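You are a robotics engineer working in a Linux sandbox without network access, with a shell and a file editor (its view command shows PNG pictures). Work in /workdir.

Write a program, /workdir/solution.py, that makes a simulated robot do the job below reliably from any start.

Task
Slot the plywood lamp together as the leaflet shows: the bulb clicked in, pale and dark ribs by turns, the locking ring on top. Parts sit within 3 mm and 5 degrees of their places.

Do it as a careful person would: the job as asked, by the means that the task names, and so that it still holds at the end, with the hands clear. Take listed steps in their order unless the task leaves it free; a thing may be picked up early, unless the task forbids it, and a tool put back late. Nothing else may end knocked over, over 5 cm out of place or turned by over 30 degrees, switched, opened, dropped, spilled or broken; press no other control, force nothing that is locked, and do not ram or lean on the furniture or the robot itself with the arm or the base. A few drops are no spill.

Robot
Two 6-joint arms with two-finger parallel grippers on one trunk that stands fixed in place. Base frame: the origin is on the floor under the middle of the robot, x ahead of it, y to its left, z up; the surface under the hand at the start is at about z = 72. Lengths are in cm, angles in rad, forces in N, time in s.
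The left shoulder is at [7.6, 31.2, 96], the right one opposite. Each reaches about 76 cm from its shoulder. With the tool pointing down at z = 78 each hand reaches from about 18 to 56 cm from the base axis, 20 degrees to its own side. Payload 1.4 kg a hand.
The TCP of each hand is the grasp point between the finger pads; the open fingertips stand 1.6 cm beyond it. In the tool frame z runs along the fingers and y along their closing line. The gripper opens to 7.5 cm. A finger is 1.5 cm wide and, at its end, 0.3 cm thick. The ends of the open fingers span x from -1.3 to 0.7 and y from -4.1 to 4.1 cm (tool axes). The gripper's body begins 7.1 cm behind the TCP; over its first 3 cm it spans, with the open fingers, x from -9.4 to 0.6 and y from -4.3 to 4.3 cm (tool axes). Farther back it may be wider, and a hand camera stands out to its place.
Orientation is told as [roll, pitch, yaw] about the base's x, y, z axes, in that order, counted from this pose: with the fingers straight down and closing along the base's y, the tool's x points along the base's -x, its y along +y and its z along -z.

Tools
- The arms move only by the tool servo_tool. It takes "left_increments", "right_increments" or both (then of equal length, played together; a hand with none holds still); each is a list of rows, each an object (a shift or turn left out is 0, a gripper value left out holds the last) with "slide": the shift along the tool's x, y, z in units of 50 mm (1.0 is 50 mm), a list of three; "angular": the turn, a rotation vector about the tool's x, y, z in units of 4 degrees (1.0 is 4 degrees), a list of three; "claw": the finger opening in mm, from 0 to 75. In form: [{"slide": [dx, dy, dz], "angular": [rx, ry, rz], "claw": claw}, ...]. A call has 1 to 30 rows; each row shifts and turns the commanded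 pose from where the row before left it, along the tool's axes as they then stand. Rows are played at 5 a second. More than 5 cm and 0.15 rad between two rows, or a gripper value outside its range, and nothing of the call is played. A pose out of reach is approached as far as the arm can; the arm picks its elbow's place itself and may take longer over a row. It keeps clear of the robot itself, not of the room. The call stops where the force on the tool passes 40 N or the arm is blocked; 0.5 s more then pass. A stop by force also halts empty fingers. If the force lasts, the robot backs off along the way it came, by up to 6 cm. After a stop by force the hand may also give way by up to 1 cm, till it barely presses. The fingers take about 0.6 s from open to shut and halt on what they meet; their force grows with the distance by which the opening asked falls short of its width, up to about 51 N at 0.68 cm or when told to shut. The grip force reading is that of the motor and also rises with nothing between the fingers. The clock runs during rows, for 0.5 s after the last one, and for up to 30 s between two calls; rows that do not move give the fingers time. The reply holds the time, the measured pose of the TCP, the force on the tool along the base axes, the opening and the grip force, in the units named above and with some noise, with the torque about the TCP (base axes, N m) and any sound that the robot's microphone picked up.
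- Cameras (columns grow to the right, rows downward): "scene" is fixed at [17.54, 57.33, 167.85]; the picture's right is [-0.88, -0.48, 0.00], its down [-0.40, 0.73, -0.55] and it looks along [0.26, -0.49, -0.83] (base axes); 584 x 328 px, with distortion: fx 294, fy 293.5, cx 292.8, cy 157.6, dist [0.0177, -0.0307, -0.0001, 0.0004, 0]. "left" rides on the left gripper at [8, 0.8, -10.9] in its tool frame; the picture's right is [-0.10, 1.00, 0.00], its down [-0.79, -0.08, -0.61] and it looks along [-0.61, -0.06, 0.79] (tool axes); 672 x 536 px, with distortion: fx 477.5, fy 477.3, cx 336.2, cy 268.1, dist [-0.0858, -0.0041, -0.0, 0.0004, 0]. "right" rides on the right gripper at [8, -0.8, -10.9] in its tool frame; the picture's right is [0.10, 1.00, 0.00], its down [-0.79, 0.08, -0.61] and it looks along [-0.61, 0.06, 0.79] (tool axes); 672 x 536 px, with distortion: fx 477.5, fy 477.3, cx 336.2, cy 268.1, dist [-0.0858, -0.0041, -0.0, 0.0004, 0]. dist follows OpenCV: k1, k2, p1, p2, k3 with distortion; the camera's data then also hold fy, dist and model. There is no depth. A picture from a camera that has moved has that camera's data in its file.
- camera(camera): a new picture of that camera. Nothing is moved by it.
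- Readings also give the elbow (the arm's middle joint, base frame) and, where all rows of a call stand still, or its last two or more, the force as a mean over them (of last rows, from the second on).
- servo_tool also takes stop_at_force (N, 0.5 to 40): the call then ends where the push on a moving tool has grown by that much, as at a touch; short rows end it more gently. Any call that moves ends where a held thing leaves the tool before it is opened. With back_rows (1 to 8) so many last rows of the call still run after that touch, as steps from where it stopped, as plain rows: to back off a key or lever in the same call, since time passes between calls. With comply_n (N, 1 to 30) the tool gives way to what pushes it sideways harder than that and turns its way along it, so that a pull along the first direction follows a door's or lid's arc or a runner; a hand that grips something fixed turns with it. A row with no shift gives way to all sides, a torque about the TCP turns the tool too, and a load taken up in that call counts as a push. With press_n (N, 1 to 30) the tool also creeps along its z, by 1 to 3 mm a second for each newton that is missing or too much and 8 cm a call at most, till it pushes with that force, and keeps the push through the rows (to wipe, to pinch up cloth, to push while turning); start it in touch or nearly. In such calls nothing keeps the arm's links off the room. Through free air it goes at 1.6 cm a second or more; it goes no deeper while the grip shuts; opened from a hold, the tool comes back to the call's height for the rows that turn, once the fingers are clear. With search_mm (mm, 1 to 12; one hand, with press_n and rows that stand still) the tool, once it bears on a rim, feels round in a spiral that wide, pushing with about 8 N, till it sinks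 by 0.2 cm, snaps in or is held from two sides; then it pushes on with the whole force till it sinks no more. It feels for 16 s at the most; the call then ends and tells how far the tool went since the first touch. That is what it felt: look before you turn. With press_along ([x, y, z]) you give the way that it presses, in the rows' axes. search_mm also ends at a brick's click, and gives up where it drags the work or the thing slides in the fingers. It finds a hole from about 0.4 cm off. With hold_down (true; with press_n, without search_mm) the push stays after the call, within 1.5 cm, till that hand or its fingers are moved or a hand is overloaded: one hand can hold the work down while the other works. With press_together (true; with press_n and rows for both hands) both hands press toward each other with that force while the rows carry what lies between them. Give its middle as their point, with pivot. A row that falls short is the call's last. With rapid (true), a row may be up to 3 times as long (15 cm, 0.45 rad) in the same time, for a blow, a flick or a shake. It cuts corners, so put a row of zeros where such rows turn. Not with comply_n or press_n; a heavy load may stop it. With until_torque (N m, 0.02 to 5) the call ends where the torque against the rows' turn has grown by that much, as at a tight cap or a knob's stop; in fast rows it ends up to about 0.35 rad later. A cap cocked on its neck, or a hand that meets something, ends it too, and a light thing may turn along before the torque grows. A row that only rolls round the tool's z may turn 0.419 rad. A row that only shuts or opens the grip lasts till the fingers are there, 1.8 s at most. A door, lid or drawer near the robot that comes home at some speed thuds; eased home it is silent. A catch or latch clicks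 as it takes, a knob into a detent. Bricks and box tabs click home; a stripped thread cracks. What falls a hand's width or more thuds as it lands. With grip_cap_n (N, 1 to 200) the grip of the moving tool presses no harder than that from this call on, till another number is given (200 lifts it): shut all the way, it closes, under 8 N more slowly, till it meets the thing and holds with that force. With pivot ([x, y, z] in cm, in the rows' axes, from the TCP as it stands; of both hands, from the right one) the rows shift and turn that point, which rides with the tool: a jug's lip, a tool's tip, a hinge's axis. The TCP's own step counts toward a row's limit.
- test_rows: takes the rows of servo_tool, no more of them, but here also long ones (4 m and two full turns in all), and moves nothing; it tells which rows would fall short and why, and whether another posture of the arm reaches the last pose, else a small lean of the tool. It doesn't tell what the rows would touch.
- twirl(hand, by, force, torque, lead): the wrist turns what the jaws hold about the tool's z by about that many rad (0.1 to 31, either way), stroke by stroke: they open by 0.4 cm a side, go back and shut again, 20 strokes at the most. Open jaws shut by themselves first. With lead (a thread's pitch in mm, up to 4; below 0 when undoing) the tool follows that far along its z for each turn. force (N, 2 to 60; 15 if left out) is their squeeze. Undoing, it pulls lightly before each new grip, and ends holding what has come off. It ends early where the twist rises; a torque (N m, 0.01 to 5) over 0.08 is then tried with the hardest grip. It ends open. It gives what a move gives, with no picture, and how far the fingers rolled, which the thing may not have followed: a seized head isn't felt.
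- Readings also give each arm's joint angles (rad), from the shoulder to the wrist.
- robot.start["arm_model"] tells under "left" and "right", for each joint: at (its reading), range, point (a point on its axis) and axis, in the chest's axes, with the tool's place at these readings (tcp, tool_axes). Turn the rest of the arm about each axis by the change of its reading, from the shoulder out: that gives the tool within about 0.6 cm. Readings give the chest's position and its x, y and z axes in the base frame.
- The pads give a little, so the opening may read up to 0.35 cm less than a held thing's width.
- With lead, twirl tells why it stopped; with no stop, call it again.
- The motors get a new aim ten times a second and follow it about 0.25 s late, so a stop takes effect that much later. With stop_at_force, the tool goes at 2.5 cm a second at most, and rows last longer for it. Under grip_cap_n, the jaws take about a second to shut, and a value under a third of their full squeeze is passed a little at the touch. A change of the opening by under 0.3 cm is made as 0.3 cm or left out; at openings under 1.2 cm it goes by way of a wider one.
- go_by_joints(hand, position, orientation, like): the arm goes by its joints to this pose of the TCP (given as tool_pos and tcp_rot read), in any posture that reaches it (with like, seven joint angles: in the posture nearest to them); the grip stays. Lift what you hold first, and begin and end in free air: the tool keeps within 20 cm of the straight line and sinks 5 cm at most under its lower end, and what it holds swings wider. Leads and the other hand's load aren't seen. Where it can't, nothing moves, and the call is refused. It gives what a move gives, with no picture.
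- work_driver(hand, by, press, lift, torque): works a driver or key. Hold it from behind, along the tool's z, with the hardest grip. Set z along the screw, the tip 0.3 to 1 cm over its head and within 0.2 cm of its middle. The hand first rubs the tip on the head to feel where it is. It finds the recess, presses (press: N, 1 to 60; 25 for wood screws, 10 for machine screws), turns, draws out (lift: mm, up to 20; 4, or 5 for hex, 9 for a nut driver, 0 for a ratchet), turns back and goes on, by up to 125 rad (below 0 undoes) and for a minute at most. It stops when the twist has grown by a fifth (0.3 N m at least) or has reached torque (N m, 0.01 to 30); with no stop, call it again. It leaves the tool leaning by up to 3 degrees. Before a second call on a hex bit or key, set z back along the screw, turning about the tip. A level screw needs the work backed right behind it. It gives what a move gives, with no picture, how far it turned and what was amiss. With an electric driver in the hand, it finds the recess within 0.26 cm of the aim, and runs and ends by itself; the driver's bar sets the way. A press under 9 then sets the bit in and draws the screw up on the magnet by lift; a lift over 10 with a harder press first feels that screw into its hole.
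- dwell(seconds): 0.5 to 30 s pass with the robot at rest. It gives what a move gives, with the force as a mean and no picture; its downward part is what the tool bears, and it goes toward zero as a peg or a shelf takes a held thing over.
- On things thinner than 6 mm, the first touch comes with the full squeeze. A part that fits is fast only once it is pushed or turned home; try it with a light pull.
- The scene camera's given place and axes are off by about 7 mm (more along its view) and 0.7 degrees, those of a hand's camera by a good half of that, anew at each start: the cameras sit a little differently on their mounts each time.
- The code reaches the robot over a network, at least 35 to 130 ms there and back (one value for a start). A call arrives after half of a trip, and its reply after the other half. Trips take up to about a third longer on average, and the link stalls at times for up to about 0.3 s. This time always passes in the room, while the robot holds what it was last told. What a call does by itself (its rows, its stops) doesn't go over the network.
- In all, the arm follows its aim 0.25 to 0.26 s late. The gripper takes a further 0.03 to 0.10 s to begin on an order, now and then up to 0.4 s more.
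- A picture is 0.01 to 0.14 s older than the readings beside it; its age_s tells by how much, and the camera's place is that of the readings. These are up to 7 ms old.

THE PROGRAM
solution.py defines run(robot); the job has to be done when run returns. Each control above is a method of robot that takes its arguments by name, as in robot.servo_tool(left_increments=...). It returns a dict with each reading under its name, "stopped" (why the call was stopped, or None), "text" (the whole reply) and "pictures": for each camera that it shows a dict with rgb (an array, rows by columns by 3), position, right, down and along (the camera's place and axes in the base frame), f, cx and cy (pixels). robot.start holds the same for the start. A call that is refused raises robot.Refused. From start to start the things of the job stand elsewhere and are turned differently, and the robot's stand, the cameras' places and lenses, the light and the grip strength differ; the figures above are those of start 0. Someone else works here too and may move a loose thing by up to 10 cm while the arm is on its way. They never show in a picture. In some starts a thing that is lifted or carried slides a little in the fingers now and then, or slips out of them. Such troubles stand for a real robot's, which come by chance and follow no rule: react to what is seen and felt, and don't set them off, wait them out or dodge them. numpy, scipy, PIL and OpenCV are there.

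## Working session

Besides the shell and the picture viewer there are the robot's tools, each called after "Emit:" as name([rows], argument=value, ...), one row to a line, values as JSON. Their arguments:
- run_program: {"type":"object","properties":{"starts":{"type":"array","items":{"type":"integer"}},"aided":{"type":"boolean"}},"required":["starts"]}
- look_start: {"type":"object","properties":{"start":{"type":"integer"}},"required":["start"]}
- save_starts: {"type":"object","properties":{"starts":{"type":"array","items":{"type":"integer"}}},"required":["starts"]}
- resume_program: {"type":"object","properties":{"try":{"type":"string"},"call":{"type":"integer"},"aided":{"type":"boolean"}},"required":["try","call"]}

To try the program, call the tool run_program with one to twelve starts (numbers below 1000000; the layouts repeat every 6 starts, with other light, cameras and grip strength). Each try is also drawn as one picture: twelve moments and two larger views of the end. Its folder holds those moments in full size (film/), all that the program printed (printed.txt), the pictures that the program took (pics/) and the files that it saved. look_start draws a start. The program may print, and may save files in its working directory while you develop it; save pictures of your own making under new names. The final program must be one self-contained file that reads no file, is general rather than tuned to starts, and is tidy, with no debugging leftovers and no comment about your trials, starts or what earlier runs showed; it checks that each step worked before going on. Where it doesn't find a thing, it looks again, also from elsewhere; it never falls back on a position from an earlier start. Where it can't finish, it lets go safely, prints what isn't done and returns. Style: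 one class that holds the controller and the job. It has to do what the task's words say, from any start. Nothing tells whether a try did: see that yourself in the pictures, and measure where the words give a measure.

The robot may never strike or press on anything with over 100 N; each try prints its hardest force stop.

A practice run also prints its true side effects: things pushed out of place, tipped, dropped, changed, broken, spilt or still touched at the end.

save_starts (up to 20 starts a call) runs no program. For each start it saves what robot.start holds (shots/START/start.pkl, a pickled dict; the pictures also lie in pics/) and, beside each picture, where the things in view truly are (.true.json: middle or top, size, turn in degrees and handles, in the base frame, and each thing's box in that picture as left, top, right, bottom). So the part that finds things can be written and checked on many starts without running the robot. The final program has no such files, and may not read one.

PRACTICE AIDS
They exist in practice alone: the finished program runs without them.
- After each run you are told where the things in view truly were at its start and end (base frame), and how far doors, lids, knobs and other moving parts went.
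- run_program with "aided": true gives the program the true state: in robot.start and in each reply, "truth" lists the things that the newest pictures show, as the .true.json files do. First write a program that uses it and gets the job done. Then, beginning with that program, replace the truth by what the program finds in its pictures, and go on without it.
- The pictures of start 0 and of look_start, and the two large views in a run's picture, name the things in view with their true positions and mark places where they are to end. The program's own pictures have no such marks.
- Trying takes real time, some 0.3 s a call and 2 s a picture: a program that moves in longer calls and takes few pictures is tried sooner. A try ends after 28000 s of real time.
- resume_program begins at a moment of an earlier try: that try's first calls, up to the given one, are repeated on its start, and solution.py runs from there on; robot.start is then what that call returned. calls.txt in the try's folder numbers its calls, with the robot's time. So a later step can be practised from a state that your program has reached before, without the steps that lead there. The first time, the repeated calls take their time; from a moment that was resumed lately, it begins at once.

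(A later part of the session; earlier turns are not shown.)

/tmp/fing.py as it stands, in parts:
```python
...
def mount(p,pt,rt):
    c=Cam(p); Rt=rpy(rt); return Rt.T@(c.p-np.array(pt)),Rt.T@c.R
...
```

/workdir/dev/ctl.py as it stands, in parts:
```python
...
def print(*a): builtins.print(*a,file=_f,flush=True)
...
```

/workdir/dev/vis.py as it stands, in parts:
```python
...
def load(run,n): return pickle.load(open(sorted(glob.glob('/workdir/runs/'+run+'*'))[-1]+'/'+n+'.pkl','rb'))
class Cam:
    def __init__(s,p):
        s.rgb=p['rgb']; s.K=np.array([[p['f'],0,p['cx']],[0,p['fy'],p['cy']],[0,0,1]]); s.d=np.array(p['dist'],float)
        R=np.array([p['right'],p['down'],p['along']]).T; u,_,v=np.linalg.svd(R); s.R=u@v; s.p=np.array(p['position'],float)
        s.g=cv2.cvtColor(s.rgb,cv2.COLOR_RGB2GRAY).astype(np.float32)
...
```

View /workdir/v/a.png

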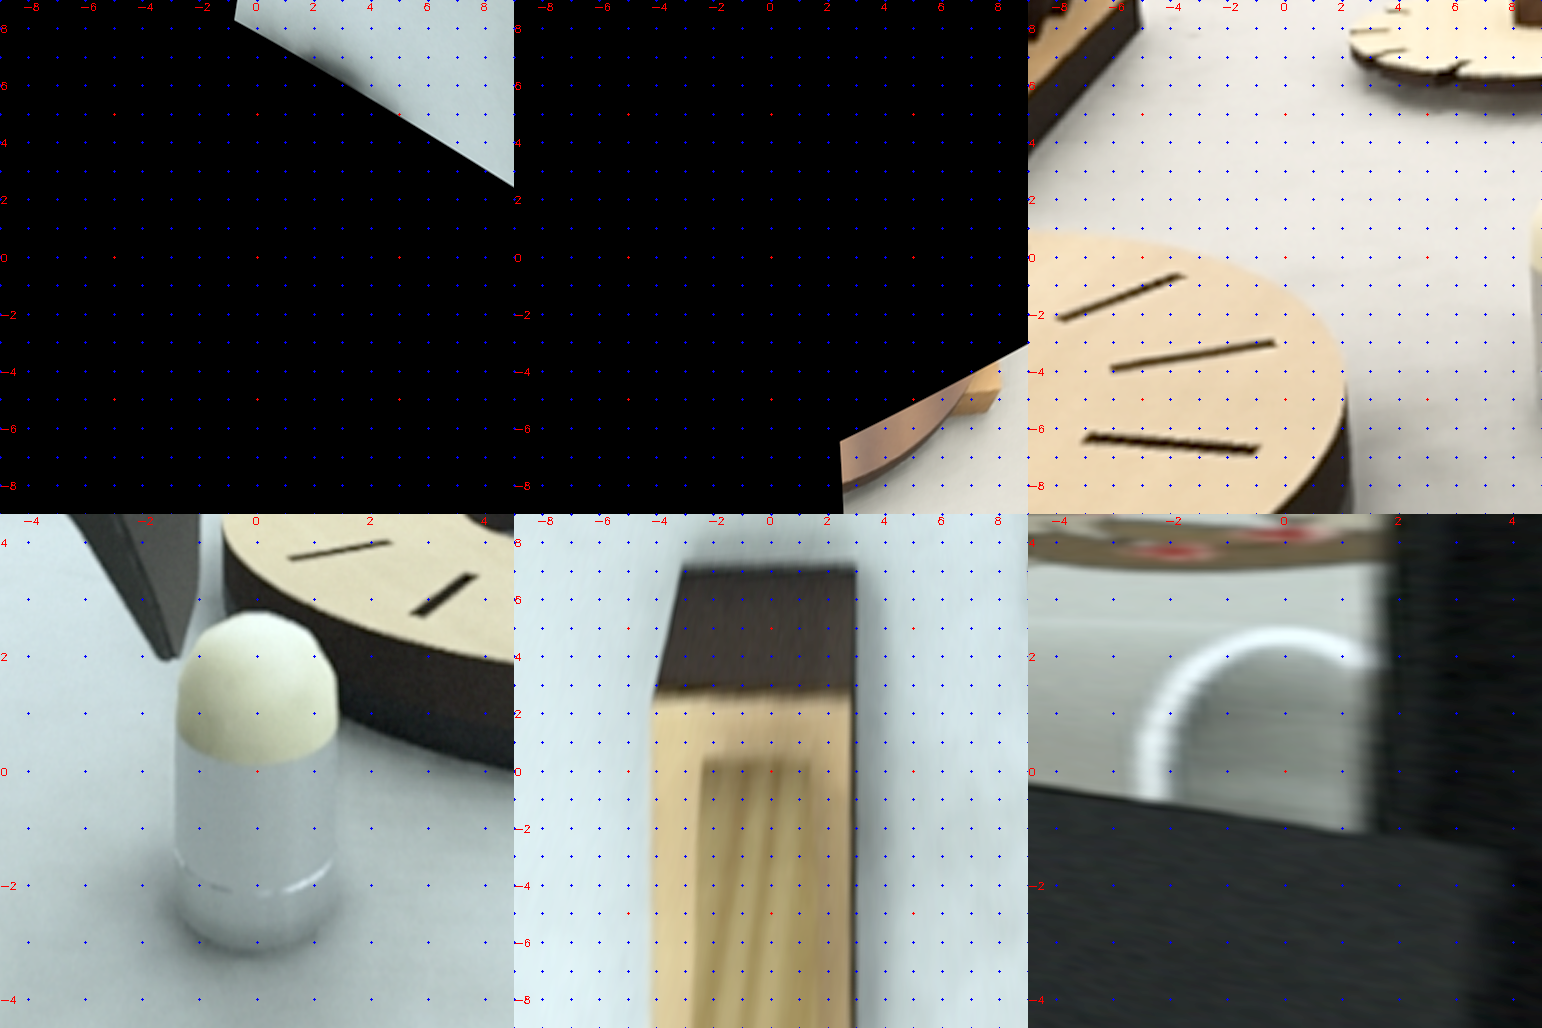

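```bash
cd /workdir; cat > dev/p1_geom.py <<'E'
from types import SimpleNamespace

import cv2
import numpy as np
from scipy.ndimage import map_coordinates
from scipy.optimize import least_squares
from scipy.spatial.transform import Rotation

HANDS = ("left", "right")
SIDE = {"left": 1, "right": -1}
JOINTS = [0, 1, 3, 4, 5, 6]  # the third of the seven readings is a dummy
EX, EY, EZ = np.eye(3)
TOOL_DOWN = np.diag([-1.0, 1.0, -1.0])
TABLE = 72.0

# ------------------------------------------------------------------ poses (4 x 4, cm)


def turn(vector):
    """Rotation matrix of a rotation vector."""
    return cv2.Rodrigues(np.asarray(vector, float))[0]


def pose_of(place=(0, 0, 0), axes=None):
    pose = np.eye(4)
    pose[:3, 3] = place
    if axes is not None:
        pose[:3, :3] = axes
    return pose


def shift(x=0.0, y=0.0, z=0.0):
    return pose_of((x, y, z))


def spin(degrees, axis=EZ):
    return pose_of(axes=turn(np.radians(degrees) * axis))


def tool_at(place, yaw=0.0, tilt=0.0):
    """Tool pose whose fingers point down and, by `tilt` degrees, toward the bearing `yaw`."""
    return pose_of(place) @ spin(yaw) @ spin(-tilt, EY) @ pose_of(axes=TOOL_DOWN)


def inverse(pose):
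    return pose_of(-pose[:3, :3].T @ pose[:3, 3], pose[:3, :3].T)


def carry(pose, points):
    return np.asarray(points, float) @ pose[:3, :3].T + pose[:3, 3]


def step_of(vector):
    """Pose of a shift and a rotation vector, six numbers in all."""
    return pose_of(vector[:3], turn(vector[3:]))


def gap(start, end):
    """The six numbers that lead from one pose to another, in the first one's axes."""
    relative = inverse(start) @ end
    return np.r_[relative[:3, 3], Rotation.from_matrix(relative[:3, :3]).as_rotvec()]


def between(start, end, share):
    return start @ step_of(gap(start, end) * share)


def bearing(vector):
    return np.degrees(np.arctan2(vector[1], vector[0]))


def heading(degrees):
    return np.array([np.cos(np.radians(degrees)), np.sin(np.radians(degrees)), 0.0])


def wrap(degrees, period=360.0):
    return (degrees + period / 2) % period - period / 2


def upright(pose, height=None):
    """The same place and heading with the z axis vertical."""
    place = np.r_[pose[:2, 3], pose[2, 3] if height is None else height]
    return pose_of(place) @ spin(bearing(pose[:2, 0] + [pose[1, 1], -pose[0, 1]]))


def square(axes):
    """The rotation matrix nearest to rounded axes."""
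    left, _, right = np.linalg.svd(axes)
    return left @ right


# ------------------------------------------------------------------ arm kinematics


def chain_of(start, hand):
    model = start["arm_model"][hand]
    chest = pose_of(start["chest position"], square(np.array(start["chest axes"]).T))
    axes = np.array(model["axis"])[JOINTS] @ chest[:3, :3].T
    return SimpleNamespace(
        zero=np.array(model["at"])[JOINTS], limits=np.array(model["range"])[JOINTS],
        points=carry(chest, np.array(model["point"])[JOINTS]),
        axes=axes / np.linalg.norm(axes, axis=1)[:, None],
        tool=chest @ pose_of(model["tcp"], square(np.array(model["tool_axes"]).T)))


def forward(chain, joints):
    """Tool pose, and a point on and the direction of each joint's axis."""
    rotation, offset = np.eye(3), np.zeros(3)
    points, axes = np.zeros((2, 6, 3))
    for i in range(6):
        points[i], axes[i] = rotation @ chain.points[i] + offset, rotation @ chain.axes[i]
        bend = turn(axes[i] * (joints[i] - chain.zero[i]))
        rotation, offset = bend @ rotation, bend @ (offset - points[i]) + points[i]
    return pose_of(offset, rotation) @ chain.tool, points, axes


def solve_joints(chain, goal, joints=(0, 0.6, 1.3, 0.9, 1.57, 0)):
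    """Joint angles for a tool pose and their least distance from a limit (negative: out of reach)."""
    joints = np.array(joints, float)
    weights = np.array([1, 1, 1, 20, 20, 20])
    for _ in range(50):
        pose, points, axes = forward(chain, joints)
        error = (gap(pose, goal).reshape(2, 3) @ pose[:3, :3].T).ravel() * weights
        if error @ error < 1e-6:
            break
        jacobian = np.c_[np.cross(axes, pose[:3, 3] - points), axes].T * weights[:, None]
        change = np.linalg.solve(jacobian.T @ jacobian + 0.3 * np.eye(6), jacobian.T @ error)
        joints += change * min(1.0, 0.4 / np.abs(change).max())
        joints[2] = max(joints[2], 0.0)
    margin = np.minimum(joints - chain.limits[:, 0], chain.limits[:, 1] - joints).min()
    return joints, margin if error @ error < 0.01 else -1.0


def flex(chain, joints, faults):
    """True tool pose in the frame of the read one, from six joint offsets and four sags."""
    pose, points, axes = forward(chain, joints)
    hand = 0.75 * points[5] + 0.25 * pose[:3, 3]
    masses = np.array([[0, 0, 0], [1, 0.8, 1], [1, 0.8, 0], [1, 0, 0], [1, 0, 0], [0, 0, 0]])
    levers = masses @ np.array([hand, points[3], points[2]]) - masses.sum(1)[:, None] * points
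    torques = levers[:, 0] * axes[:, 1] - levers[:, 1] * axes[:, 0]
    sag = np.r_[0, faults[6:] / [100, 50, 10, 10], 0] * torques
    return inverse(pose) @ forward(chain, joints + faults[:6] + sag)[0]

E
cat > dev/p2_vision.py <<'E'

# ------------------------------------------------------------------ pictures and edge fitting
# An outline is an array with one row per edge point: place (3), tangent (3), the direction
# toward the brighter or warmer side (3), and which of the following the edge shows in.

BRIGHT, WARM, EITHER = 0, 1, 2
GRIPPER_ROW = 425  # the gripper's body covers the picture from this row on


def camera_pose(picture):
    return pose_of(picture["position"], square(np.array([picture[k] for k in ("right", "down", "along")]).T))


def view_of(picture):
    rgb = picture["rgb"].astype(np.float32)
    grey = cv2.GaussianBlur(cv2.cvtColor(rgb, cv2.COLOR_RGB2GRAY), (0, 0), 0.6)
    warm = 250 * (0.7 * rgb[..., 0] + 0.3 * rgb[..., 1] - rgb[..., 2]) / (rgb.max(2) + 60)
    return SimpleNamespace(
        rgb=rgb, layers=(grey, cv2.GaussianBlur(warm, (0, 0), 0.9)), told=camera_pose(picture),
        lens=np.array([[picture["f"], 0, picture["cx"]], [0, picture["fy"], picture["cy"]], [0, 0, 1.0]]),
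        dist=np.array(picture["dist"], float), free=np.ones(grey.shape, np.uint8), responses=None)


def pixels(view, points):
    """Pixels of points given in the camera's frame."""
    depth = np.maximum(points[..., 2], 0.5)
    x, y = points[..., 0] / depth, points[..., 1] / depth
    k1, k2, p1, p2, k3 = view.dist
    rr = np.minimum(x * x + y * y, 2.0)
    gain = 1 + rr * (k1 + rr * (k2 + rr * k3))
    u = x * gain + 2 * p1 * x * y + p2 * (rr + 2 * x * x)
    v = y * gain + 2 * p2 * x * y + p1 * (rr + 2 * y * y)
    return np.stack([view.lens[0, 0] * u + view.lens[0, 2], view.lens[1, 1] * v + view.lens[1, 2]], -1)


def project(view, points):
    return pixels(view, carry(inverse(view.pose), points))


def is_free(view, uv):
    """Which pixels lie in the picture and are not known to be covered."""
    height, width = view.free.shape
    u = np.clip(uv[..., 0] + 0.5, 0, width - 1).astype(int)
    v = np.clip(uv[..., 1] + 0.5, 0, height - 1).astype(int)
    return (view.free[v, u] > 0) & (u > 2) & (v > 2) & (u < width - 3) & (v < height - 3)


def covered(view, solids, margin=3):
    """A copy of the view with convex solids (arrays of points) marked as covering it."""
    free = view.free.copy()
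    for solid in solids:
        hull = cv2.convexHull(np.clip(project(view, solid), -3000, 3000).astype(np.int32))
        cv2.fillConvexPoly(free, hull, 0)
        cv2.polylines(free, [hull], True, 0, 2 * margin + 1)
    return SimpleNamespace(**{**vars(view), "free": free})


def line(start, end, count, side, layer=BRIGHT):
    start, end = np.array(start, float), np.array(end, float)
    share = (np.arange(count)[:, None] + 0.7) / (count + 0.4)
    rest = np.r_[(end - start) / np.linalg.norm(end - start), side, layer]
    return np.c_[start + share * (end - start), np.tile(rest, (count, 1))]


def arc(radius, height, degrees, outward, layer=BRIGHT):
    """Points of a level circle; `outward` is 1 if the outside is the brighter side, else -1."""
    angles = np.radians(np.asarray(degrees, float))
    out = np.c_[np.cos(angles), np.sin(angles), 0 * angles]
    return np.c_[radius * out + height * EZ, np.cross(EZ, out), outward * out, np.full(len(out), layer)]


def placed(pose, outline):
    axes = pose[:3, :3].T
    return np.c_[carry(pose, outline[:, :3]), outline[:, 3:6] @ axes, outline[:, 6:9] @ axes, outline[:, 9]]


def draw(view, outline, relative):
    """Pixels of an outline's points and unit normals toward the brighter side.

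    `relative` is the outline's pose in the camera's frame, or a stack of such poses."""
    axes = np.swapaxes(relative[..., :3, :3], -1, -2)
    points = outline[:, :3] @ axes + relative[..., None, :3, 3]
    uv = pixels(view, points)
    along = pixels(view, points + 0.01 * outline[:, 3:6] @ axes) - uv
    aside = pixels(view, points + 0.01 * outline[:, 6:9] @ axes) - uv
    normal = along[..., ::-1] * [1, -1] / (np.linalg.norm(along, axis=-1, keepdims=True) + 1e-9)
    return uv, normal * np.where((normal * aside).sum(-1, keepdims=True) < 0, -1, 1)


def find_edges(view, outline, relative, reach):
    """For the outline's visible points, the nearest fitting edges within `reach` pixels."""
    uv, normal = draw(view, outline, relative)
    seen = is_free(view, uv)
    outline, uv, normal = outline[seen], uv[seen], normal[seen]
    offsets = np.arange(-reach - 1.0, reach + 1.1, 0.5)
    spots = uv[:, None] + offsets[:, None] * normal[:, None]
    grey, warm = (map_coordinates(layer, [spots[..., 1], spots[..., 0]], order=1, mode="nearest")
                  for layer in view.layers)
    grey, warm = grey[:, 2:] - grey[:, :-2], warm[:, 2:] - warm[:, :-2]
    slope = np.choose(outline[:, 9:].astype(int), [grey, warm, np.hypot(grey, warm)])
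    before, middle, after = slope[:, :-2], slope[:, 1:-1], slope[:, 2:]
    peaks = (middle >= before) & (middle > after) & (middle > 3.5) & is_free(view, spots[:, 2:-2])
    merit = np.where(peaks, np.sqrt(np.abs(middle)) * np.exp(-0.7 * (offsets[2:-2] / reach) ** 2), 0)
    best = np.arange(len(uv)), merit.argmax(1)
    bend = np.minimum(before[best] - 2 * middle[best] + after[best], -1e-6)
    offset = offsets[2:-2][best[1]] + 0.5 * np.clip(0.5 * (before[best] - after[best]) / bend, -0.5, 0.5)
    found = merit[best] > 0
    return SimpleNamespace(points=outline[found, :3], normal=normal[found], seen=len(uv),
                           target=(uv + offset[:, None] * normal)[found])


def fit(views, outline_of, guess, slack, reaches=(8, 5, 3, 2)):
    """Refine a thing's pose until its outline lies on the edges of the pictures.

    `outline_of(eye)` gives the outline as seen from a place in the thing's frame; `slack` says how
    far the pose may differ from the guess (x, y, z in cm, then turns about them in degrees)."""
    stiffness = np.diag(1 / (np.array(slack) * np.r_[1, 1, 1, np.radians([1, 1, 1])]) ** 2)
    pose = guess
    for reach in reaches:
        marks = [find_edges(view, outline_of((inverse(pose) @ view.pose)[:3, 3]), inverse(view.pose) @ pose, reach)
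                 for view in views]
        for _ in range(4):
            rows, misses = [], []
            for view, mark in zip(views, marks):
                relative = inverse(view.pose) @ pose
                points = carry(relative, mark.points)
                uv = pixels(view, points)
                pull = np.stack([((pixels(view, points + 1e-3 * axis) - uv) * mark.normal).sum(1) / 1e-3
                                 for axis in relative[:3, :3].T], 1)
                rows.append(np.c_[pull, np.cross(mark.points, pull)])
                misses.append(((mark.target - uv) * mark.normal).sum(1))
            rows, misses = np.vstack(rows), np.concatenate(misses)
            scale = 0.2 * reach + 0.1
            weights = 1 / (1 + (misses / scale) ** 2) / (scale + 0.3) ** 2
            normal_matrix = rows.T @ (weights[:, None] * rows) + stiffness
            change = rows.T @ (weights * misses) + stiffness @ gap(pose, guess)
            pose = pose @ step_of(np.linalg.solve(normal_matrix, change))
    hits, seen = int((np.abs(misses) < 1.0).sum()), sum(mark.seen for mark in marks)
    return SimpleNamespace(pose=pose, hits=hits, seen=seen, share=hits / max(seen, 1))


def edge_responses(view):
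    """For each kind of edge and 16 directions: how clearly such an edge shows near each pixel."""
    if view.responses is None:
        slopes = [cv2.resize(np.dstack(np.gradient(cv2.GaussianBlur(layer, (0, 0), 0.7))[::-1]), None, fx=0.5,
                             fy=0.5, interpolation=cv2.INTER_AREA) for layer in view.layers]
        maps = np.zeros((3, 16) + slopes[0].shape[:2], np.float32)
        for layer, slope in enumerate(slopes):
            strength = np.linalg.norm(slope, axis=2) + 1e-6
            for k in range(16):
                agreement = np.maximum(slope @ heading(22.5 * k)[:2] / strength, 0) ** 8
                near = cv2.dilate((agreement * np.clip(strength / 4 - 0.3, 0, 1)).astype(np.float32), np.ones((3, 3)))
                maps[layer, k] = cv2.GaussianBlur(near, (0, 0), 0.7)
        either = maps[:2].max(0)
        maps[2] = np.maximum(either, np.roll(either, 8, 0))
        view.responses = maps
    return view.responses


def search(view, outline_of, middle, radius, yaws, pitch=0.35, count=3):
    """The likeliest few upright poses of a thing within `radius` of the pose `middle`."""
    maps = edge_responses(view)
    steps = np.arange(-radius, radius + 0.01, pitch)
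    spots = np.stack(np.meshgrid(steps, steps, [0.0]), -1).reshape(-1, 3)
    spots = spots[np.linalg.norm(spots, axis=1) <= radius + 0.01] + middle[:3, 3]
    centre = project(view, spots)
    spots = spots[(np.abs(centre - view.lens[:2, 2]) < view.lens[:2, 2] + 80).all(1)]
    tiles = np.round(spots[:, :2] / 6) @ [1000, 1]
    found = []
    for yaw in yaws:
        for tile in np.unique(tiles):
            poses = np.tile(middle @ spin(yaw), ((tiles == tile).sum(), 1, 1))
            poses[:, :3, 3] = spots[tiles == tile]
            outline = outline_of((inverse(poses[len(poses) // 2]) @ view.pose)[:3, 3])
            outline = outline[np.linspace(0, len(outline) - 1, min(len(outline), 70)).astype(int)]
            uv, normal = draw(view, outline, inverse(view.pose) @ poses)
            seen = is_free(view, uv)
            direction = np.round(np.arctan2(normal[..., 1], normal[..., 0]) * 8 / np.pi).astype(int) % 16
            u, v = (np.where(seen, uv[..., k] / 2, 0).astype(int) for k in (0, 1))
            score = (maps[outline[:, 9].astype(int), direction, v, u] * seen).sum(1) / (seen.sum(1) + 0.3 * len(outline))
            found.append((score.max(), poses[score.argmax()]))
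    return [pose for _, pose in sorted(found, key=lambda item: -item[0])[:count]]

E
cat > dev/p3_parts.py <<'E'

# ------------------------------------------------------------------ the parts' shapes (cm)

FOOT_RADIUS, FOOT_HEIGHT = 9.5, 2.4
RECESS_RADIUS, SLOT_DEPTH = 2.53, 1.5
SLOT_INNER, SLOT_OUTER, SLOT_WIDTH = 5.39, 8.41, 0.42
AROUND = np.arange(0, 360, 6.0)


def finger_outline(opening):
    """Silhouette of both fingers in the tool's frame."""
    one = placed(shift(y=opening / 2), np.vstack([
        line((0.56, 0.335, 1.27), (0.57, 0.69, -0.8), 10, EY), line((0.61, 0.59, -0.83), (0.635, 1.85, -3.9), 10, EY),
        line((-0.36, 0.02, 1.61), (0.57, 0.03, 1.63), 8, -EY), line((-3.29, 0.09, -1.47), (-0.55, 0, 1.62), 10, -EY)]))
    return np.vstack([one, placed(pose_of(axes=np.diag([1, -1, 1])), one)])


def finger_solids(opening):
    corners = np.array([(0.65, 0, 1.65), (0.65, 0.35, 1.65), (-0.6, 0, 1.65), (0.7, 0, -7), (0.7, 2.7, -5.8),
                        (-7.5, 0, -6), (-7.5, 1.5, -6)]) + [0, opening / 2, 0]
    return [corners, corners * [1, -1, 1]]


def foot_outline(eye, slots=range(12), recess=True):
    """The foot's frame lies in the middle of its top face, x along slot 0."""
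    half = SLOT_WIDTH / 2
    slot = np.vstack([line((SLOT_INNER, half, 0), (SLOT_OUTER, half, 0), 7, EY),
                      line((SLOT_INNER, -half, 0), (SLOT_OUTER, -half, 0), 7, -EY),
                      arc(SLOT_INNER, 0, [0], -1), arc(SLOT_OUTER, 0, [0], 1)])
    near = np.array([heading(angle) @ eye > FOOT_RADIUS + 1 for angle in AROUND])
    far = np.array([heading(angle) @ eye < FOOT_RADIUS - 1 for angle in AROUND])
    pieces = [placed(spin(30 * k), slot) for k in slots]
    pieces += [arc(FOOT_RADIUS, 0, AROUND[near], -1), arc(FOOT_RADIUS, 0, AROUND[far], -1, WARM)]
    return np.vstack(pieces + [arc(RECESS_RADIUS, 0, AROUND[::2], 1)] * recess)


def spot_foot(view):
    """Find the bare foot by its slots, even if the camera's pose is off by some degrees."""
    grey = view.layers[BRIGHT]
    ground = cv2.morphologyEx(grey, cv2.MORPH_CLOSE, np.ones((15, 15)))
    dark = ((grey < 0.6 * ground) & (ground > 90) & (view.free > 0)).astype(np.uint8)
    middles, ends = [], []
    for contour in cv2.findContours(dark, cv2.RETR_LIST, cv2.CHAIN_APPROX_NONE)[0]:
        if 20 < len(contour) < 300:
            rays = cv2.undistortPoints(contour.astype(float), view.lens, view.dist)[:, 0]
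            rays = np.c_[rays, np.ones(len(rays))] @ view.pose[:3, :3].T
            spots = view.pose[:3, 3] + rays * (TABLE + FOOT_HEIGHT - view.pose[2, 3]) / np.minimum(rays[:, 2:], -0.05)
            middle = spots.mean(0)
            axes = np.linalg.svd(spots - middle, full_matrices=False)[2]
            length, width = np.ptp((spots - middle) @ axes[:2].T, axis=0)
            if 2.2 < length < 4.2 and width < 0.9:
                middles += [middle, middle]
                ends += [middle + 6.9 * axes[0], middle - 6.9 * axes[0]]
    if not ends:
        return None
    middles, ends = np.array(middles), np.array(ends)
    close = np.linalg.norm(ends[:, None] - ends, axis=2) < 2.0
    members = close[close.sum(1).argmax()]
    if members.sum() < 5:
        return None
    centre, middles = ends[members].mean(0), middles[members]
    angles = np.radians([bearing(middle - centre) for middle in middles])
    yaw = np.angle(np.exp(12j * angles).sum()) / 12
    model = np.array([6.9 * heading(30 * k) for k in np.round((angles - yaw) * 6 / np.pi)])
    guess, target = pose_of(centre) @ spin(np.degrees(yaw)), project(view, middles)
    change = least_squares(lambda x: np.r_[(project(view, carry(guess @ step_of(x), model)) - target).ravel(), 8 * x[3:]],
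                           np.zeros(6), loss="soft_l1").x
    result = fit([view], foot_outline, guess @ step_of(change), (3, 3, 3, 8, 8, 8), (6, 4, 3, 2, 2))
    return result.pose if result.share > 0.6 and result.hits > 90 else None

E
cat > dev/p4_ctl.py <<'E'

class LampBuilder:
    """Drives both arms, keeps track of the parts and builds the lamp.

    Poses are true poses in the base frame; `told` marks what the robot itself reports."""

    def __init__(self, robot):
        self.robot = robot
        self.reply = robot.start
        self.chain = {hand: chain_of(robot.start, hand) for hand in HANDS}
        self.faults = {hand: np.zeros(10) for hand in HANDS}
        self.command = {hand: self.told(hand) for hand in HANDS}
        self.told_mount = {hand: inverse(self.told(hand)) @ camera_pose(robot.start["pictures"][hand]) for hand in HANDS}
        self.mount = dict(self.told_mount)
        self.foot = None

    # -------------------------------------------------------------- moving

    def told(self, hand):
        return pose_of(self.reply[hand + "_tool_pos"],
                       Rotation.from_euler("xyz", self.reply[hand + "_tcp_rot"]).as_matrix() @ TOOL_DOWN)

    def joints(self, hand):
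        return np.array(self.reply[hand + "_joint angles"])[JOINTS]

    def opening(self, hand):
        return self.reply[hand + "_width"]

    def flex(self, hand, joints=None):
        return flex(self.chain[hand], self.joints(hand) if joints is None else joints, self.faults[hand])

    def tool(self, hand):
        """Where the tool is."""
        return self.told(hand) @ self.flex(hand)

    def aim(self, hand):
        """Where the tool is told to be."""
        return self.command[hand] @ self.flex(hand)

    def command_for(self, hand, goal, joints):
        """The command that brings the tool to a true pose, its joint angles and their margin."""
        for _ in range(3):
            command = goal @ inverse(self.flex(hand, joints))
            joints, margin = solve_joints(self.chain[hand], command, joints)
        return command, joints, margin

    def margin(self, hand, goal):
        """How easily the hand reaches a pose (rad from a joint limit; negative: not at all)."""
        return self.command_for(hand, goal, solve_joints(self.chain[hand], goal)[0])[2]

    def rows_for(self, hand, path, step, twist):
        """Servo rows along straight legs through the poses of `path`, and the commands they reach."""
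        rows, commands = [], []
        start, command, joints = self.aim(hand), self.command[hand], self.joints(hand)
        for goal in path:
            leg = gap(start, goal)
            count = int(np.ceil(max(np.linalg.norm(leg[:3]) / step, np.linalg.norm(leg[3:]) / np.radians(twist), 1e-3)))
            for k in range(1, count + 1):
                target, joints, margin = self.command_for(hand, between(start, goal, k / count), joints)
                if margin < 0.005:
                    return None, None
                change, command = gap(command, target), target
                rows.append({"slide": list(change[:3] / 5), "angular": list(np.degrees(change[3:]) / 4)})
                commands.append(command)
            start = goal
        return rows, commands

    def move(self, hand, path, step=3.0, twist=6.0, claw=None, rest=0, **options):
        """Follow a path at `step` cm and `twist` degrees a row; False if it was not played to its end."""
        rows, commands = self.rows_for(hand, path, step, twist)
        if rows is None:
            return False
        if claw is not None:
            rows[0]["claw"] = 10 * claw
        rows, commands = rows + [{}] * rest, commands + commands[-1:] * rest
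        for k in range(0, len(rows), 30):
            self.reply = self.robot.servo_tool(**{hand + "_increments": rows[k:k + 30]}, **options)
            self.command[hand] = commands[k:k + 30][-1]
            if self.reply["stopped"] or "out of reach" in self.reply["text"]:
                self.command[hand] = self.told(hand)
                return False
        return True

    def grip(self, hand, opening, force=200):
        self.reply = self.robot.servo_tool(**{hand + "_increments": [{"claw": 10 * opening}]}, grip_cap_n=force)
        return self.opening(hand)

    # -------------------------------------------------------------- looking

    def look(self, hand):
        view = view_of(self.robot.camera(camera=hand)["pictures"][hand])
        view.hand, view.joints, view.opening = hand, self.joints(hand), self.opening(hand)
        return self.place_view(view)

    def place_view(self, view):
        """Give a view its true pose and mask the gripper, by the present calibration."""
        hand = view.hand
        view.tool = view.told @ inverse(self.told_mount[hand]) @ self.flex(hand, view.joints)
        view.pose = view.tool @ self.mount[hand]
        view.free = np.ones_like(view.free)
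        view.free[GRIPPER_ROW:] = 0
        return covered(view, [carry(view.tool, solid) for solid in finger_solids(view.opening)], 5)

    def viewpoint(self, hand, target, yaw, tilt, distance, angle=24.0, roll=0.0):
        """Tool pose that shows `target` at `angle` degrees from the fingers' direction."""
        axes = tool_at((0, 0, 0), yaw, tilt) @ spin(roll, EX)
        sight = distance * np.array([-np.sin(np.radians(angle)), 0, np.cos(np.radians(angle))])
        return pose_of(target) @ axes @ pose_of(-sight - self.mount[hand][:3, 3])

    def calibrate_mount(self, hand, views):
        """Where the camera sits on the hand, from the fingers' silhouette."""
        brightest = np.minimum(np.max([view.layers[BRIGHT] for view in views], axis=0), 130)
        blend = SimpleNamespace(**{**vars(views[0]), "layers": (brightest, 0 * brightest), "pose": np.eye(4),
                                   "free": np.ones_like(views[0].free)})
        outline = placed(inverse(self.told_mount[hand]), finger_outline(blend.opening))
        result = fit([blend], lambda eye: outline, np.eye(4), (0.3, 0.3, 0.5, 0.2, 0.2, 0.2), (40, 25, 15, 8, 4, 2, 2))
        if result.share < 0.6:
            raise RuntimeError(f"the {hand} camera does not show its fingers")
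        self.mount[hand] = self.told_mount[hand] @ inverse(result.pose)

    def calibrate_arm(self, hand, sightings):
        """The arm's joint offsets and sag, from sightings (view, foot in the camera's frame)."""
        def foot_from(view, relative, faults):
            tool = view.told @ inverse(self.told_mount[hand]) @ flex(self.chain[hand], view.joints, faults)
            return tool @ self.mount[hand] @ relative

        def misses(x):
            foot = first @ shift(x[10], x[11]) @ spin(x[12])
            errors = np.array([gap(foot, foot_from(*sighting, x[:10])) for sighting in sightings])
            errors[:, 5] = wrap(errors[:, 5], np.pi / 6)
            return np.r_[(errors / [0.12, 0.12, 0.12, 0.004, 0.004, 0.004]).ravel(), x[:10] / spread]

        def unturned(view, relative):
            yaw = bearing((inverse(first) @ foot_from(view, relative, self.faults[hand]))[:2, 0])
            return view, relative @ spin(wrap(yaw, 30) - yaw)

        spread = np.radians([1, 3, 3, 4, 3, 4, 2, 1.5, 1.5, 1.5])
        first = upright(foot_from(*sightings[0], self.faults[hand]), TABLE + FOOT_HEIGHT)
        sightings = [unturned(*sighting) for sighting in sightings]
        result = least_squares(misses, np.r_[self.faults[hand], 0, 0, 0], x_scale=np.r_[spread, 1, 1, 1])
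        self.faults[hand] = result.x[:10]
        self.foot = first @ shift(*result.x[10:12]) @ spin(result.x[12])
        return np.abs(result.fun[:-10]).max()

    def calibrate(self, hand):
        """Look at the foot from several sides, above all parts; returns the views taken."""
        facing = -40 * SIDE[hand]
        views, sightings = [], []
        middle = self.foot[:3, 3] if self.foot is not None else np.array([42.0, 0.0, TABLE + FOOT_HEIGHT])
        for yaw, tilt, roll, angle in ((0, 8, 0, 22), (-40, 8, 0, 22), (-25, 25, 12, 18), (0, 30, 0, 14),
                                       (30, 20, -10, 18), (45, 8, 0, 22), (0, 18, 0, 30)):
            low, high = (self.viewpoint(hand, middle, facing - SIDE[hand] * yaw, tilt, distance, angle, SIDE[hand] * roll)
                         for distance in (20, 40))
            goal = between(low, high, (95 - low[2, 3]) / (high[2, 3] - low[2, 3]))
            if not self.move(hand, [goal], claw=7.5, rest=1):
                continue
            views.append(self.look(hand))
            foot = spot_foot(views[-1])
            if foot is not None:
                sightings.append((views[-1], inverse(views[-1].pose) @ foot))
                middle = upright(foot, TABLE + FOOT_HEIGHT)[:3, 3]
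        self.calibrate_mount(hand, views)
        self.worst = self.calibrate_arm(hand, sightings), len(views), len(sightings)
        return [self.place_view(view) for view in views]
E
cat > dev/build.sh <<'E'
cd /workdir/dev; cat p[0-9]*.py > lamp.py
E
cat > dev/dbg.py <<'E'
import pickle, builtins, time, sys
import numpy as np, cv2
import lamp
from lamp import *
np.set_printoptions(precision=2,suppress=True,linewidth=220)
_f=[None]
def log(*a):
    if _f[0] is None: _f[0]=open('log.txt','w')
    builtins.print(*a,file=_f[0],flush=True)
def g6(a,b):
    v=gap(a,b); return np.r_[v[:3],np.degrees(v[3:])]
def w6(a,b):
    v=(gap(a,b).reshape(2,3)@a[:3,:3].T).ravel(); return np.r_[v[:3],np.degrees(v[3:])]
def xyz(p): return np.r_[p[:3,3],bearing(p[:2,0]),np.degrees(np.arccos(min(1,abs(p[2,2]))))]
class Spy:
    "counts calls like calls.txt and keeps the last picture"
    def __init__(s,r): s.r=r; s.start=r.start; s.Refused=r.Refused; s.n=0; s.truth=r.start.get('truth'); s.pic=None
    def __getattr__(s,name):
        def f(**k):
            s.n+=1; out=getattr(s.r,name)(**k); s.truth=out.get('truth',s.truth)
            if name=='camera': s.pic=out['pictures'][k['camera']]
            return out
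        return f
STATE=('chain','faults','command','told_mount','mount','foot')
class Dbg(LampBuilder):
    verbose=True
    def __init__(s,robot,state=None):
        robot=Spy(robot); s.tag=''
        if state is None: super().__init__(robot)
        else:
            s.__dict__.update(pickle.load(open('/workdir/runs/'+state+'.state','rb'))); s.robot=robot; robot.n=s.calls
    def mark(s,name):
        s.reply=s.robot.dwell(seconds=0.5); s.calls=s.robot.n
        d={k:v for k,v in s.__dict__.items() if k not in('robot','views')}
        pickle.dump(d,open(name+'.state','wb')); log('MARK',name,'call',s.calls)
    def note(s,hand,what=''):
        ex=[l for l in s.reply['text'].split('\n') if not l.startswith(('t:','left_','right_','chest')) and 'joints allow' not in l]
        log(' ',s.robot.n,what,hand[0],'at',s.tool(hand)[:3,3],'lag',w6(s.aim(hand),s.tool(hand)),'F',s.reply[hand+'_force'],'w',s.opening(hand),s.reply['stopped'] or '',ex or '')
    def move(s,hand,path,*a,**k):
        n=s.robot.n; ok=super().move(hand,path,*a,**k)
        if n==s.robot.n: log('  UNREACHABLE',hand,xyz(path[-1]))
        elif s.verbose or not ok or 'sound' in s.reply['text'] or 'heard' in s.reply['text']: s.note(hand)
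        return ok
    def grip(s,hand,*a,**k):
        w=super().grip(hand,*a,**k)
        if s.verbose: s.note(hand,'grip')
        return w
    def look(s,hand,name=None):
        v=super().look(hand); v.n=s.robot.n
        p=dict(s.robot.pic); p.update(pose=v.pose,tool=v.tool,hand=hand,opening=v.opening,joints=v.joints,truth=s.robot.truth,mount=s.mount[hand])
        pickle.dump(p,open((name or 'v%04d'%s.robot.n)+'.pkl','wb'))
        return v
    def true(s,name,k=0): return [x for x in s.robot.truth if x['name']==name][k]
def loadview(run,n):
    import glob
    p=pickle.load(open(sorted(glob.glob('/workdir/runs/'+run+'*'))[-1]+'/'+(n if isinstance(n,str) else 'v%04d'%n)+'.pkl','rb'))
    v=view_of(p); v.pose=p['pose']; v.tool=p['tool']; v.truth=p['truth']; v.opening=p['opening']; v.hand=p['hand']; v.joints=p['joints']
    v.free[GRIPPER_ROW:]=0
    return covered(v,[carry(v.tool,s) for s in finger_solids(v.opening)],5)
def overlay(v,items,sc=1,crop=None,mask=True):
    im=v.rgb.astype(np.uint8)[...,::-1].copy()
    if mask: im[(cv2.dilate(v.free,np.ones((3,3)))>0)&(v.free==0)]=(255,128,0)
    im=cv2.resize(im,None,fx=sc,fy=sc,interpolation=cv2.INTER_CUBIC)
    for outline_of,pose in items:
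        o=outline_of((inverse(pose)@v.pose)[:3,3]); uv,n=draw(v,o,inverse(v.pose)@pose)
        for (a,b),k in zip(uv,o[:,9]):
            if abs(a)<2000 and abs(b)<2000: cv2.circle(im,(int(((a+.5)*sc-.5)*16),int(((b+.5)*sc-.5)*16)),16,[(0,255,0),(255,0,255),(0,0,255)][int(k)],-1,cv2.LINE_AA,4)
    if crop is not None: x,y,w,h=[int(c*sc) for c in crop]; im=im[max(y,0):max(y,0)+h,max(x,0):max(x,0)+w]
    return cv2.rotate(im,cv2.ROTATE_180)
def sheet(ims,cols,name='a'):
    H=max(i.shape[0] for i in ims); W=max(i.shape[1] for i in ims)
    ims=[cv2.copyMakeBorder(i,0,H-i.shape[0],0,W-i.shape[1],0) for i in ims]
    while len(ims)%cols: ims.append(ims[0]*0)
    cv2.imwrite('/workdir/v/%s.png'%name,np.vstack([np.hstack(ims[i:i+cols]) for i in range(0,len(ims),cols)]))
E
sh dev/build.sh
cat > solution.py <<'E'
import sys; sys.path.insert(0,'/workdir/dev')
from dbg import *
def run(robot):
    c=Dbg(robot); c.verbose=False
    for h in HANDS:
        t=time.time(); c.calibrate(h); log(h,c.worst,np.degrees(c.faults[h]),g6(c.told_mount[h],c.mount[h]),xyz(c.foot),time.time()-t)
        c.move(h,[tool_at([30,42*SIDE[h],97],0,10)])
    c.mark('cal')
    def v(h,name,target,yaw,tilt,dist,ang=24,via=None):
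        g=c.viewpoint(h,target,yaw,tilt,dist,ang); up=lambda p:shift(z=max(0,95-p[2,3]))@p
        if c.move(h,[up(c.aim(h)),up(g),g],rest=1):
            w=c.look(h,name); f=spot_foot(w)
            if f is not None: log(name,w6(c.foot@spin(wrap(bearing(f[:2,0])-bearing(c.foot[:2,0]))//30*30),f))
    P=lambda n,k=0:np.array(c.true(n,k)['centre'])
    v('left','ring1',P('locking ring'),-10,0,28)
    v('left','ring2',P('locking ring'),-10,15,22,20)
    rk=(P('pale rib',0)+P('pale rib',5))/2; yaw=c.true('pale rib')['yaw']-180
    v('left','rack1',rk-[0,0,5],yaw,20,36,30)
    v('left','rack2',rk-[0,0,2],yaw,45,28,28)
    v('left','foot1',c.foot[:3,3],-50,45,24,24)
    c.move('left',[tool_at([34,10,97],-30,20),tool_at([30,42,97],0,10)])
    v('right','wheel1',P('notched wheel'),10,0,20,22)
    v('right','wheel2',P('notched wheel')+[0,0,0],35,25,17,24)
    v('right','bulb1',[30.9,-11.8,75],45,5,18,24)
    v('right','bulb2',[30.9,-11.8,75],70,25,17,24)
    v('right','foot2',c.foot[:3,3],50,45,24,24)
    v('right','tube1',P('diffuser tube')+[0,0,3],25,30,30,28)
    v('right','tube2',P('diffuser tube')+[0,0,2],25,45,22,28)
    rk=(P('dark rib',0)+P('dark rib',5))/2; yaw=c.true('dark rib')['yaw']-180
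    v('right','rack3',rk-[0,0,5],yaw,20,36,30)
    v('right','rack4',rk-[0,0,2],yaw,45,28,28)
E
```

```text
(no output)
```

Emit:
run_program(starts=[0], aided=true)

```text
start 0: the program ran to its end; ended at 92 s after 58 calls; force stops 0; side effects: none; picture: runs/006_start0/film.png
truly, at the start (base frame, cm): lamp foot middle [43.8, -4.6, 73.2], turned -92.0 degrees; diffuser tube middle [62.9, -6.5, 80.0], turned -101.0 degrees; notched wheel middle [36.1, -30.0, 73.7], turned -76.0 degrees; pale rib middle [56.8, 34.2, 81.9], turned 167.0 degrees; pale rib middle [56.0, 30.7, 81.9], turned 167.0 degrees; pale rib middle [55.1, 27.2, 81.9], turned 167.0 degrees; pale rib middle [54.3, 23.7, 81.9], turned 167.0 degrees; pale rib middle [53.5, 20.2, 81.9], turned 167.0 degrees; pale rib middle [52.7, 16.7, 81.9], turned 167.0 degrees; dark rib middle [51.6, -22.4, 81.9], turned -172.0 degrees; dark rib middle [52.1, -25.9, 81.9], turned -172.0 degrees; dark rib middle [52.7, -29.5, 81.9], turned -172.0 degrees; dark rib middle [53.2, -33.1, 81.9], turned -172.0 degrees; dark rib middle [53.7, -36.6, 81.9], turned -172.0 degrees; dark rib middle [54.2, -40.2, 81.9], turned -172.0 degrees; locking ring middle [34.5, 20.8, 73.3], turned -83.0 degrees
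truly, at the end (base frame, cm): lamp foot middle [43.8, -4.6, 73.2], turned -92.0 degrees; diffuser tube middle [62.9, -6.5, 80.0], turned -101.0 degrees; notched wheel middle [36.1, -30.0, 73.7], turned -76.0 degrees; pale rib middle [56.8, 34.2, 81.9], turned 167.0 degrees; pale rib middle [56.0, 30.7, 81.9], turned 167.0 degrees; pale rib middle [55.1, 27.2, 81.9], turned 167.0 degrees; pale rib middle [54.3, 23.7, 81.9], turned 167.0 degrees; pale rib middle [53.5, 20.2, 81.9], turned 167.0 degrees; pale rib middle [52.7, 16.7, 81.9], turned 167.0 degrees; dark rib middle [51.6, -22.4, 81.9], turned -172.0 degrees; dark rib middle [52.1, -25.9, 81.9], turned -172.0 degrees; dark rib middle [52.7, -29.5, 81.9], turned -172.0 degrees; dark rib middle [53.2, -33.1, 81.9], turned -172.0 degrees; dark rib middle [53.7, -36.6, 81.9], turned -172.0 degrees; dark rib middle [54.2, -40.2, 81.9], turned -172.0 degrees; locking ring middle [34.5, 20.8, 73.3], turned -83.0 degrees
```

```bash
cd /workdir; d=$(ls -d runs/* | tail -1); echo $d; cut -c1-300 $d/log.txt; ls $d | tr '\n' ' '
```

```text
runs/006_start0
  UNREACHABLE left [ 36.1  -7.   95.  180.    8. ]
left (np.float64(0.8165183789712498), 6, 6) [ 0.    1.03 -0.17  1.79  3.96 -3.4  -0.41 -0.06  0.36 -0.49] [-0.33  0.2  -0.28  0.23  0.01  0.09] [43.95 -3.39 74.4  -0.93  0.  ] 11.61358094215393
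right (np.float64(1.1415512672118544), 7, 7) [-0.   -0.36  0.25  0.63  1.13 -0.24  0.35  0.12  0.51 -0.91] [0.22 0.09 0.27 0.26 0.06 0.1 ] [43.54 -4.75 74.4  -2.11  0.  ] 13.785378217697144
MARK cal call 29
ring1 [ 0.13  1.57 -0.38  0.33  0.31  1.01]
foot1 [ 0.14  1.4  -0.12 -0.27  0.36  1.41]
bulb1 [-0.01  0.14  0.04  0.33 -0.15 29.91]
bulb2 [-0.13  0.24 -0.05  0.39  0.02 29.95]
foot2 [-0.06  0.07 -0.1   0.07  0.06 29.68]
rack3 [-0.23 -0.61 -0.53 -0.9   0.47 29.97]
bulb1.pkl bulb2.pkl cal.state calls.txt film film.png foot1.pkl foot2.pkl log.txt pics printed.txt rack1.pkl rack2.pkl rack3.pkl rack4.pkl ring1.pkl ring2.pkl solution.py tube1.pkl tube2.pkl v0002.pkl v0004.pkl v0006.pkl v0008.pkl v0010.pkl v0012.pkl v0015.pkl v0017.pkl v0019.pkl v0021.pkl v0023.pkl v0025.pkl v0027.pkl wheel1.pkl wheel2.pkl 
```

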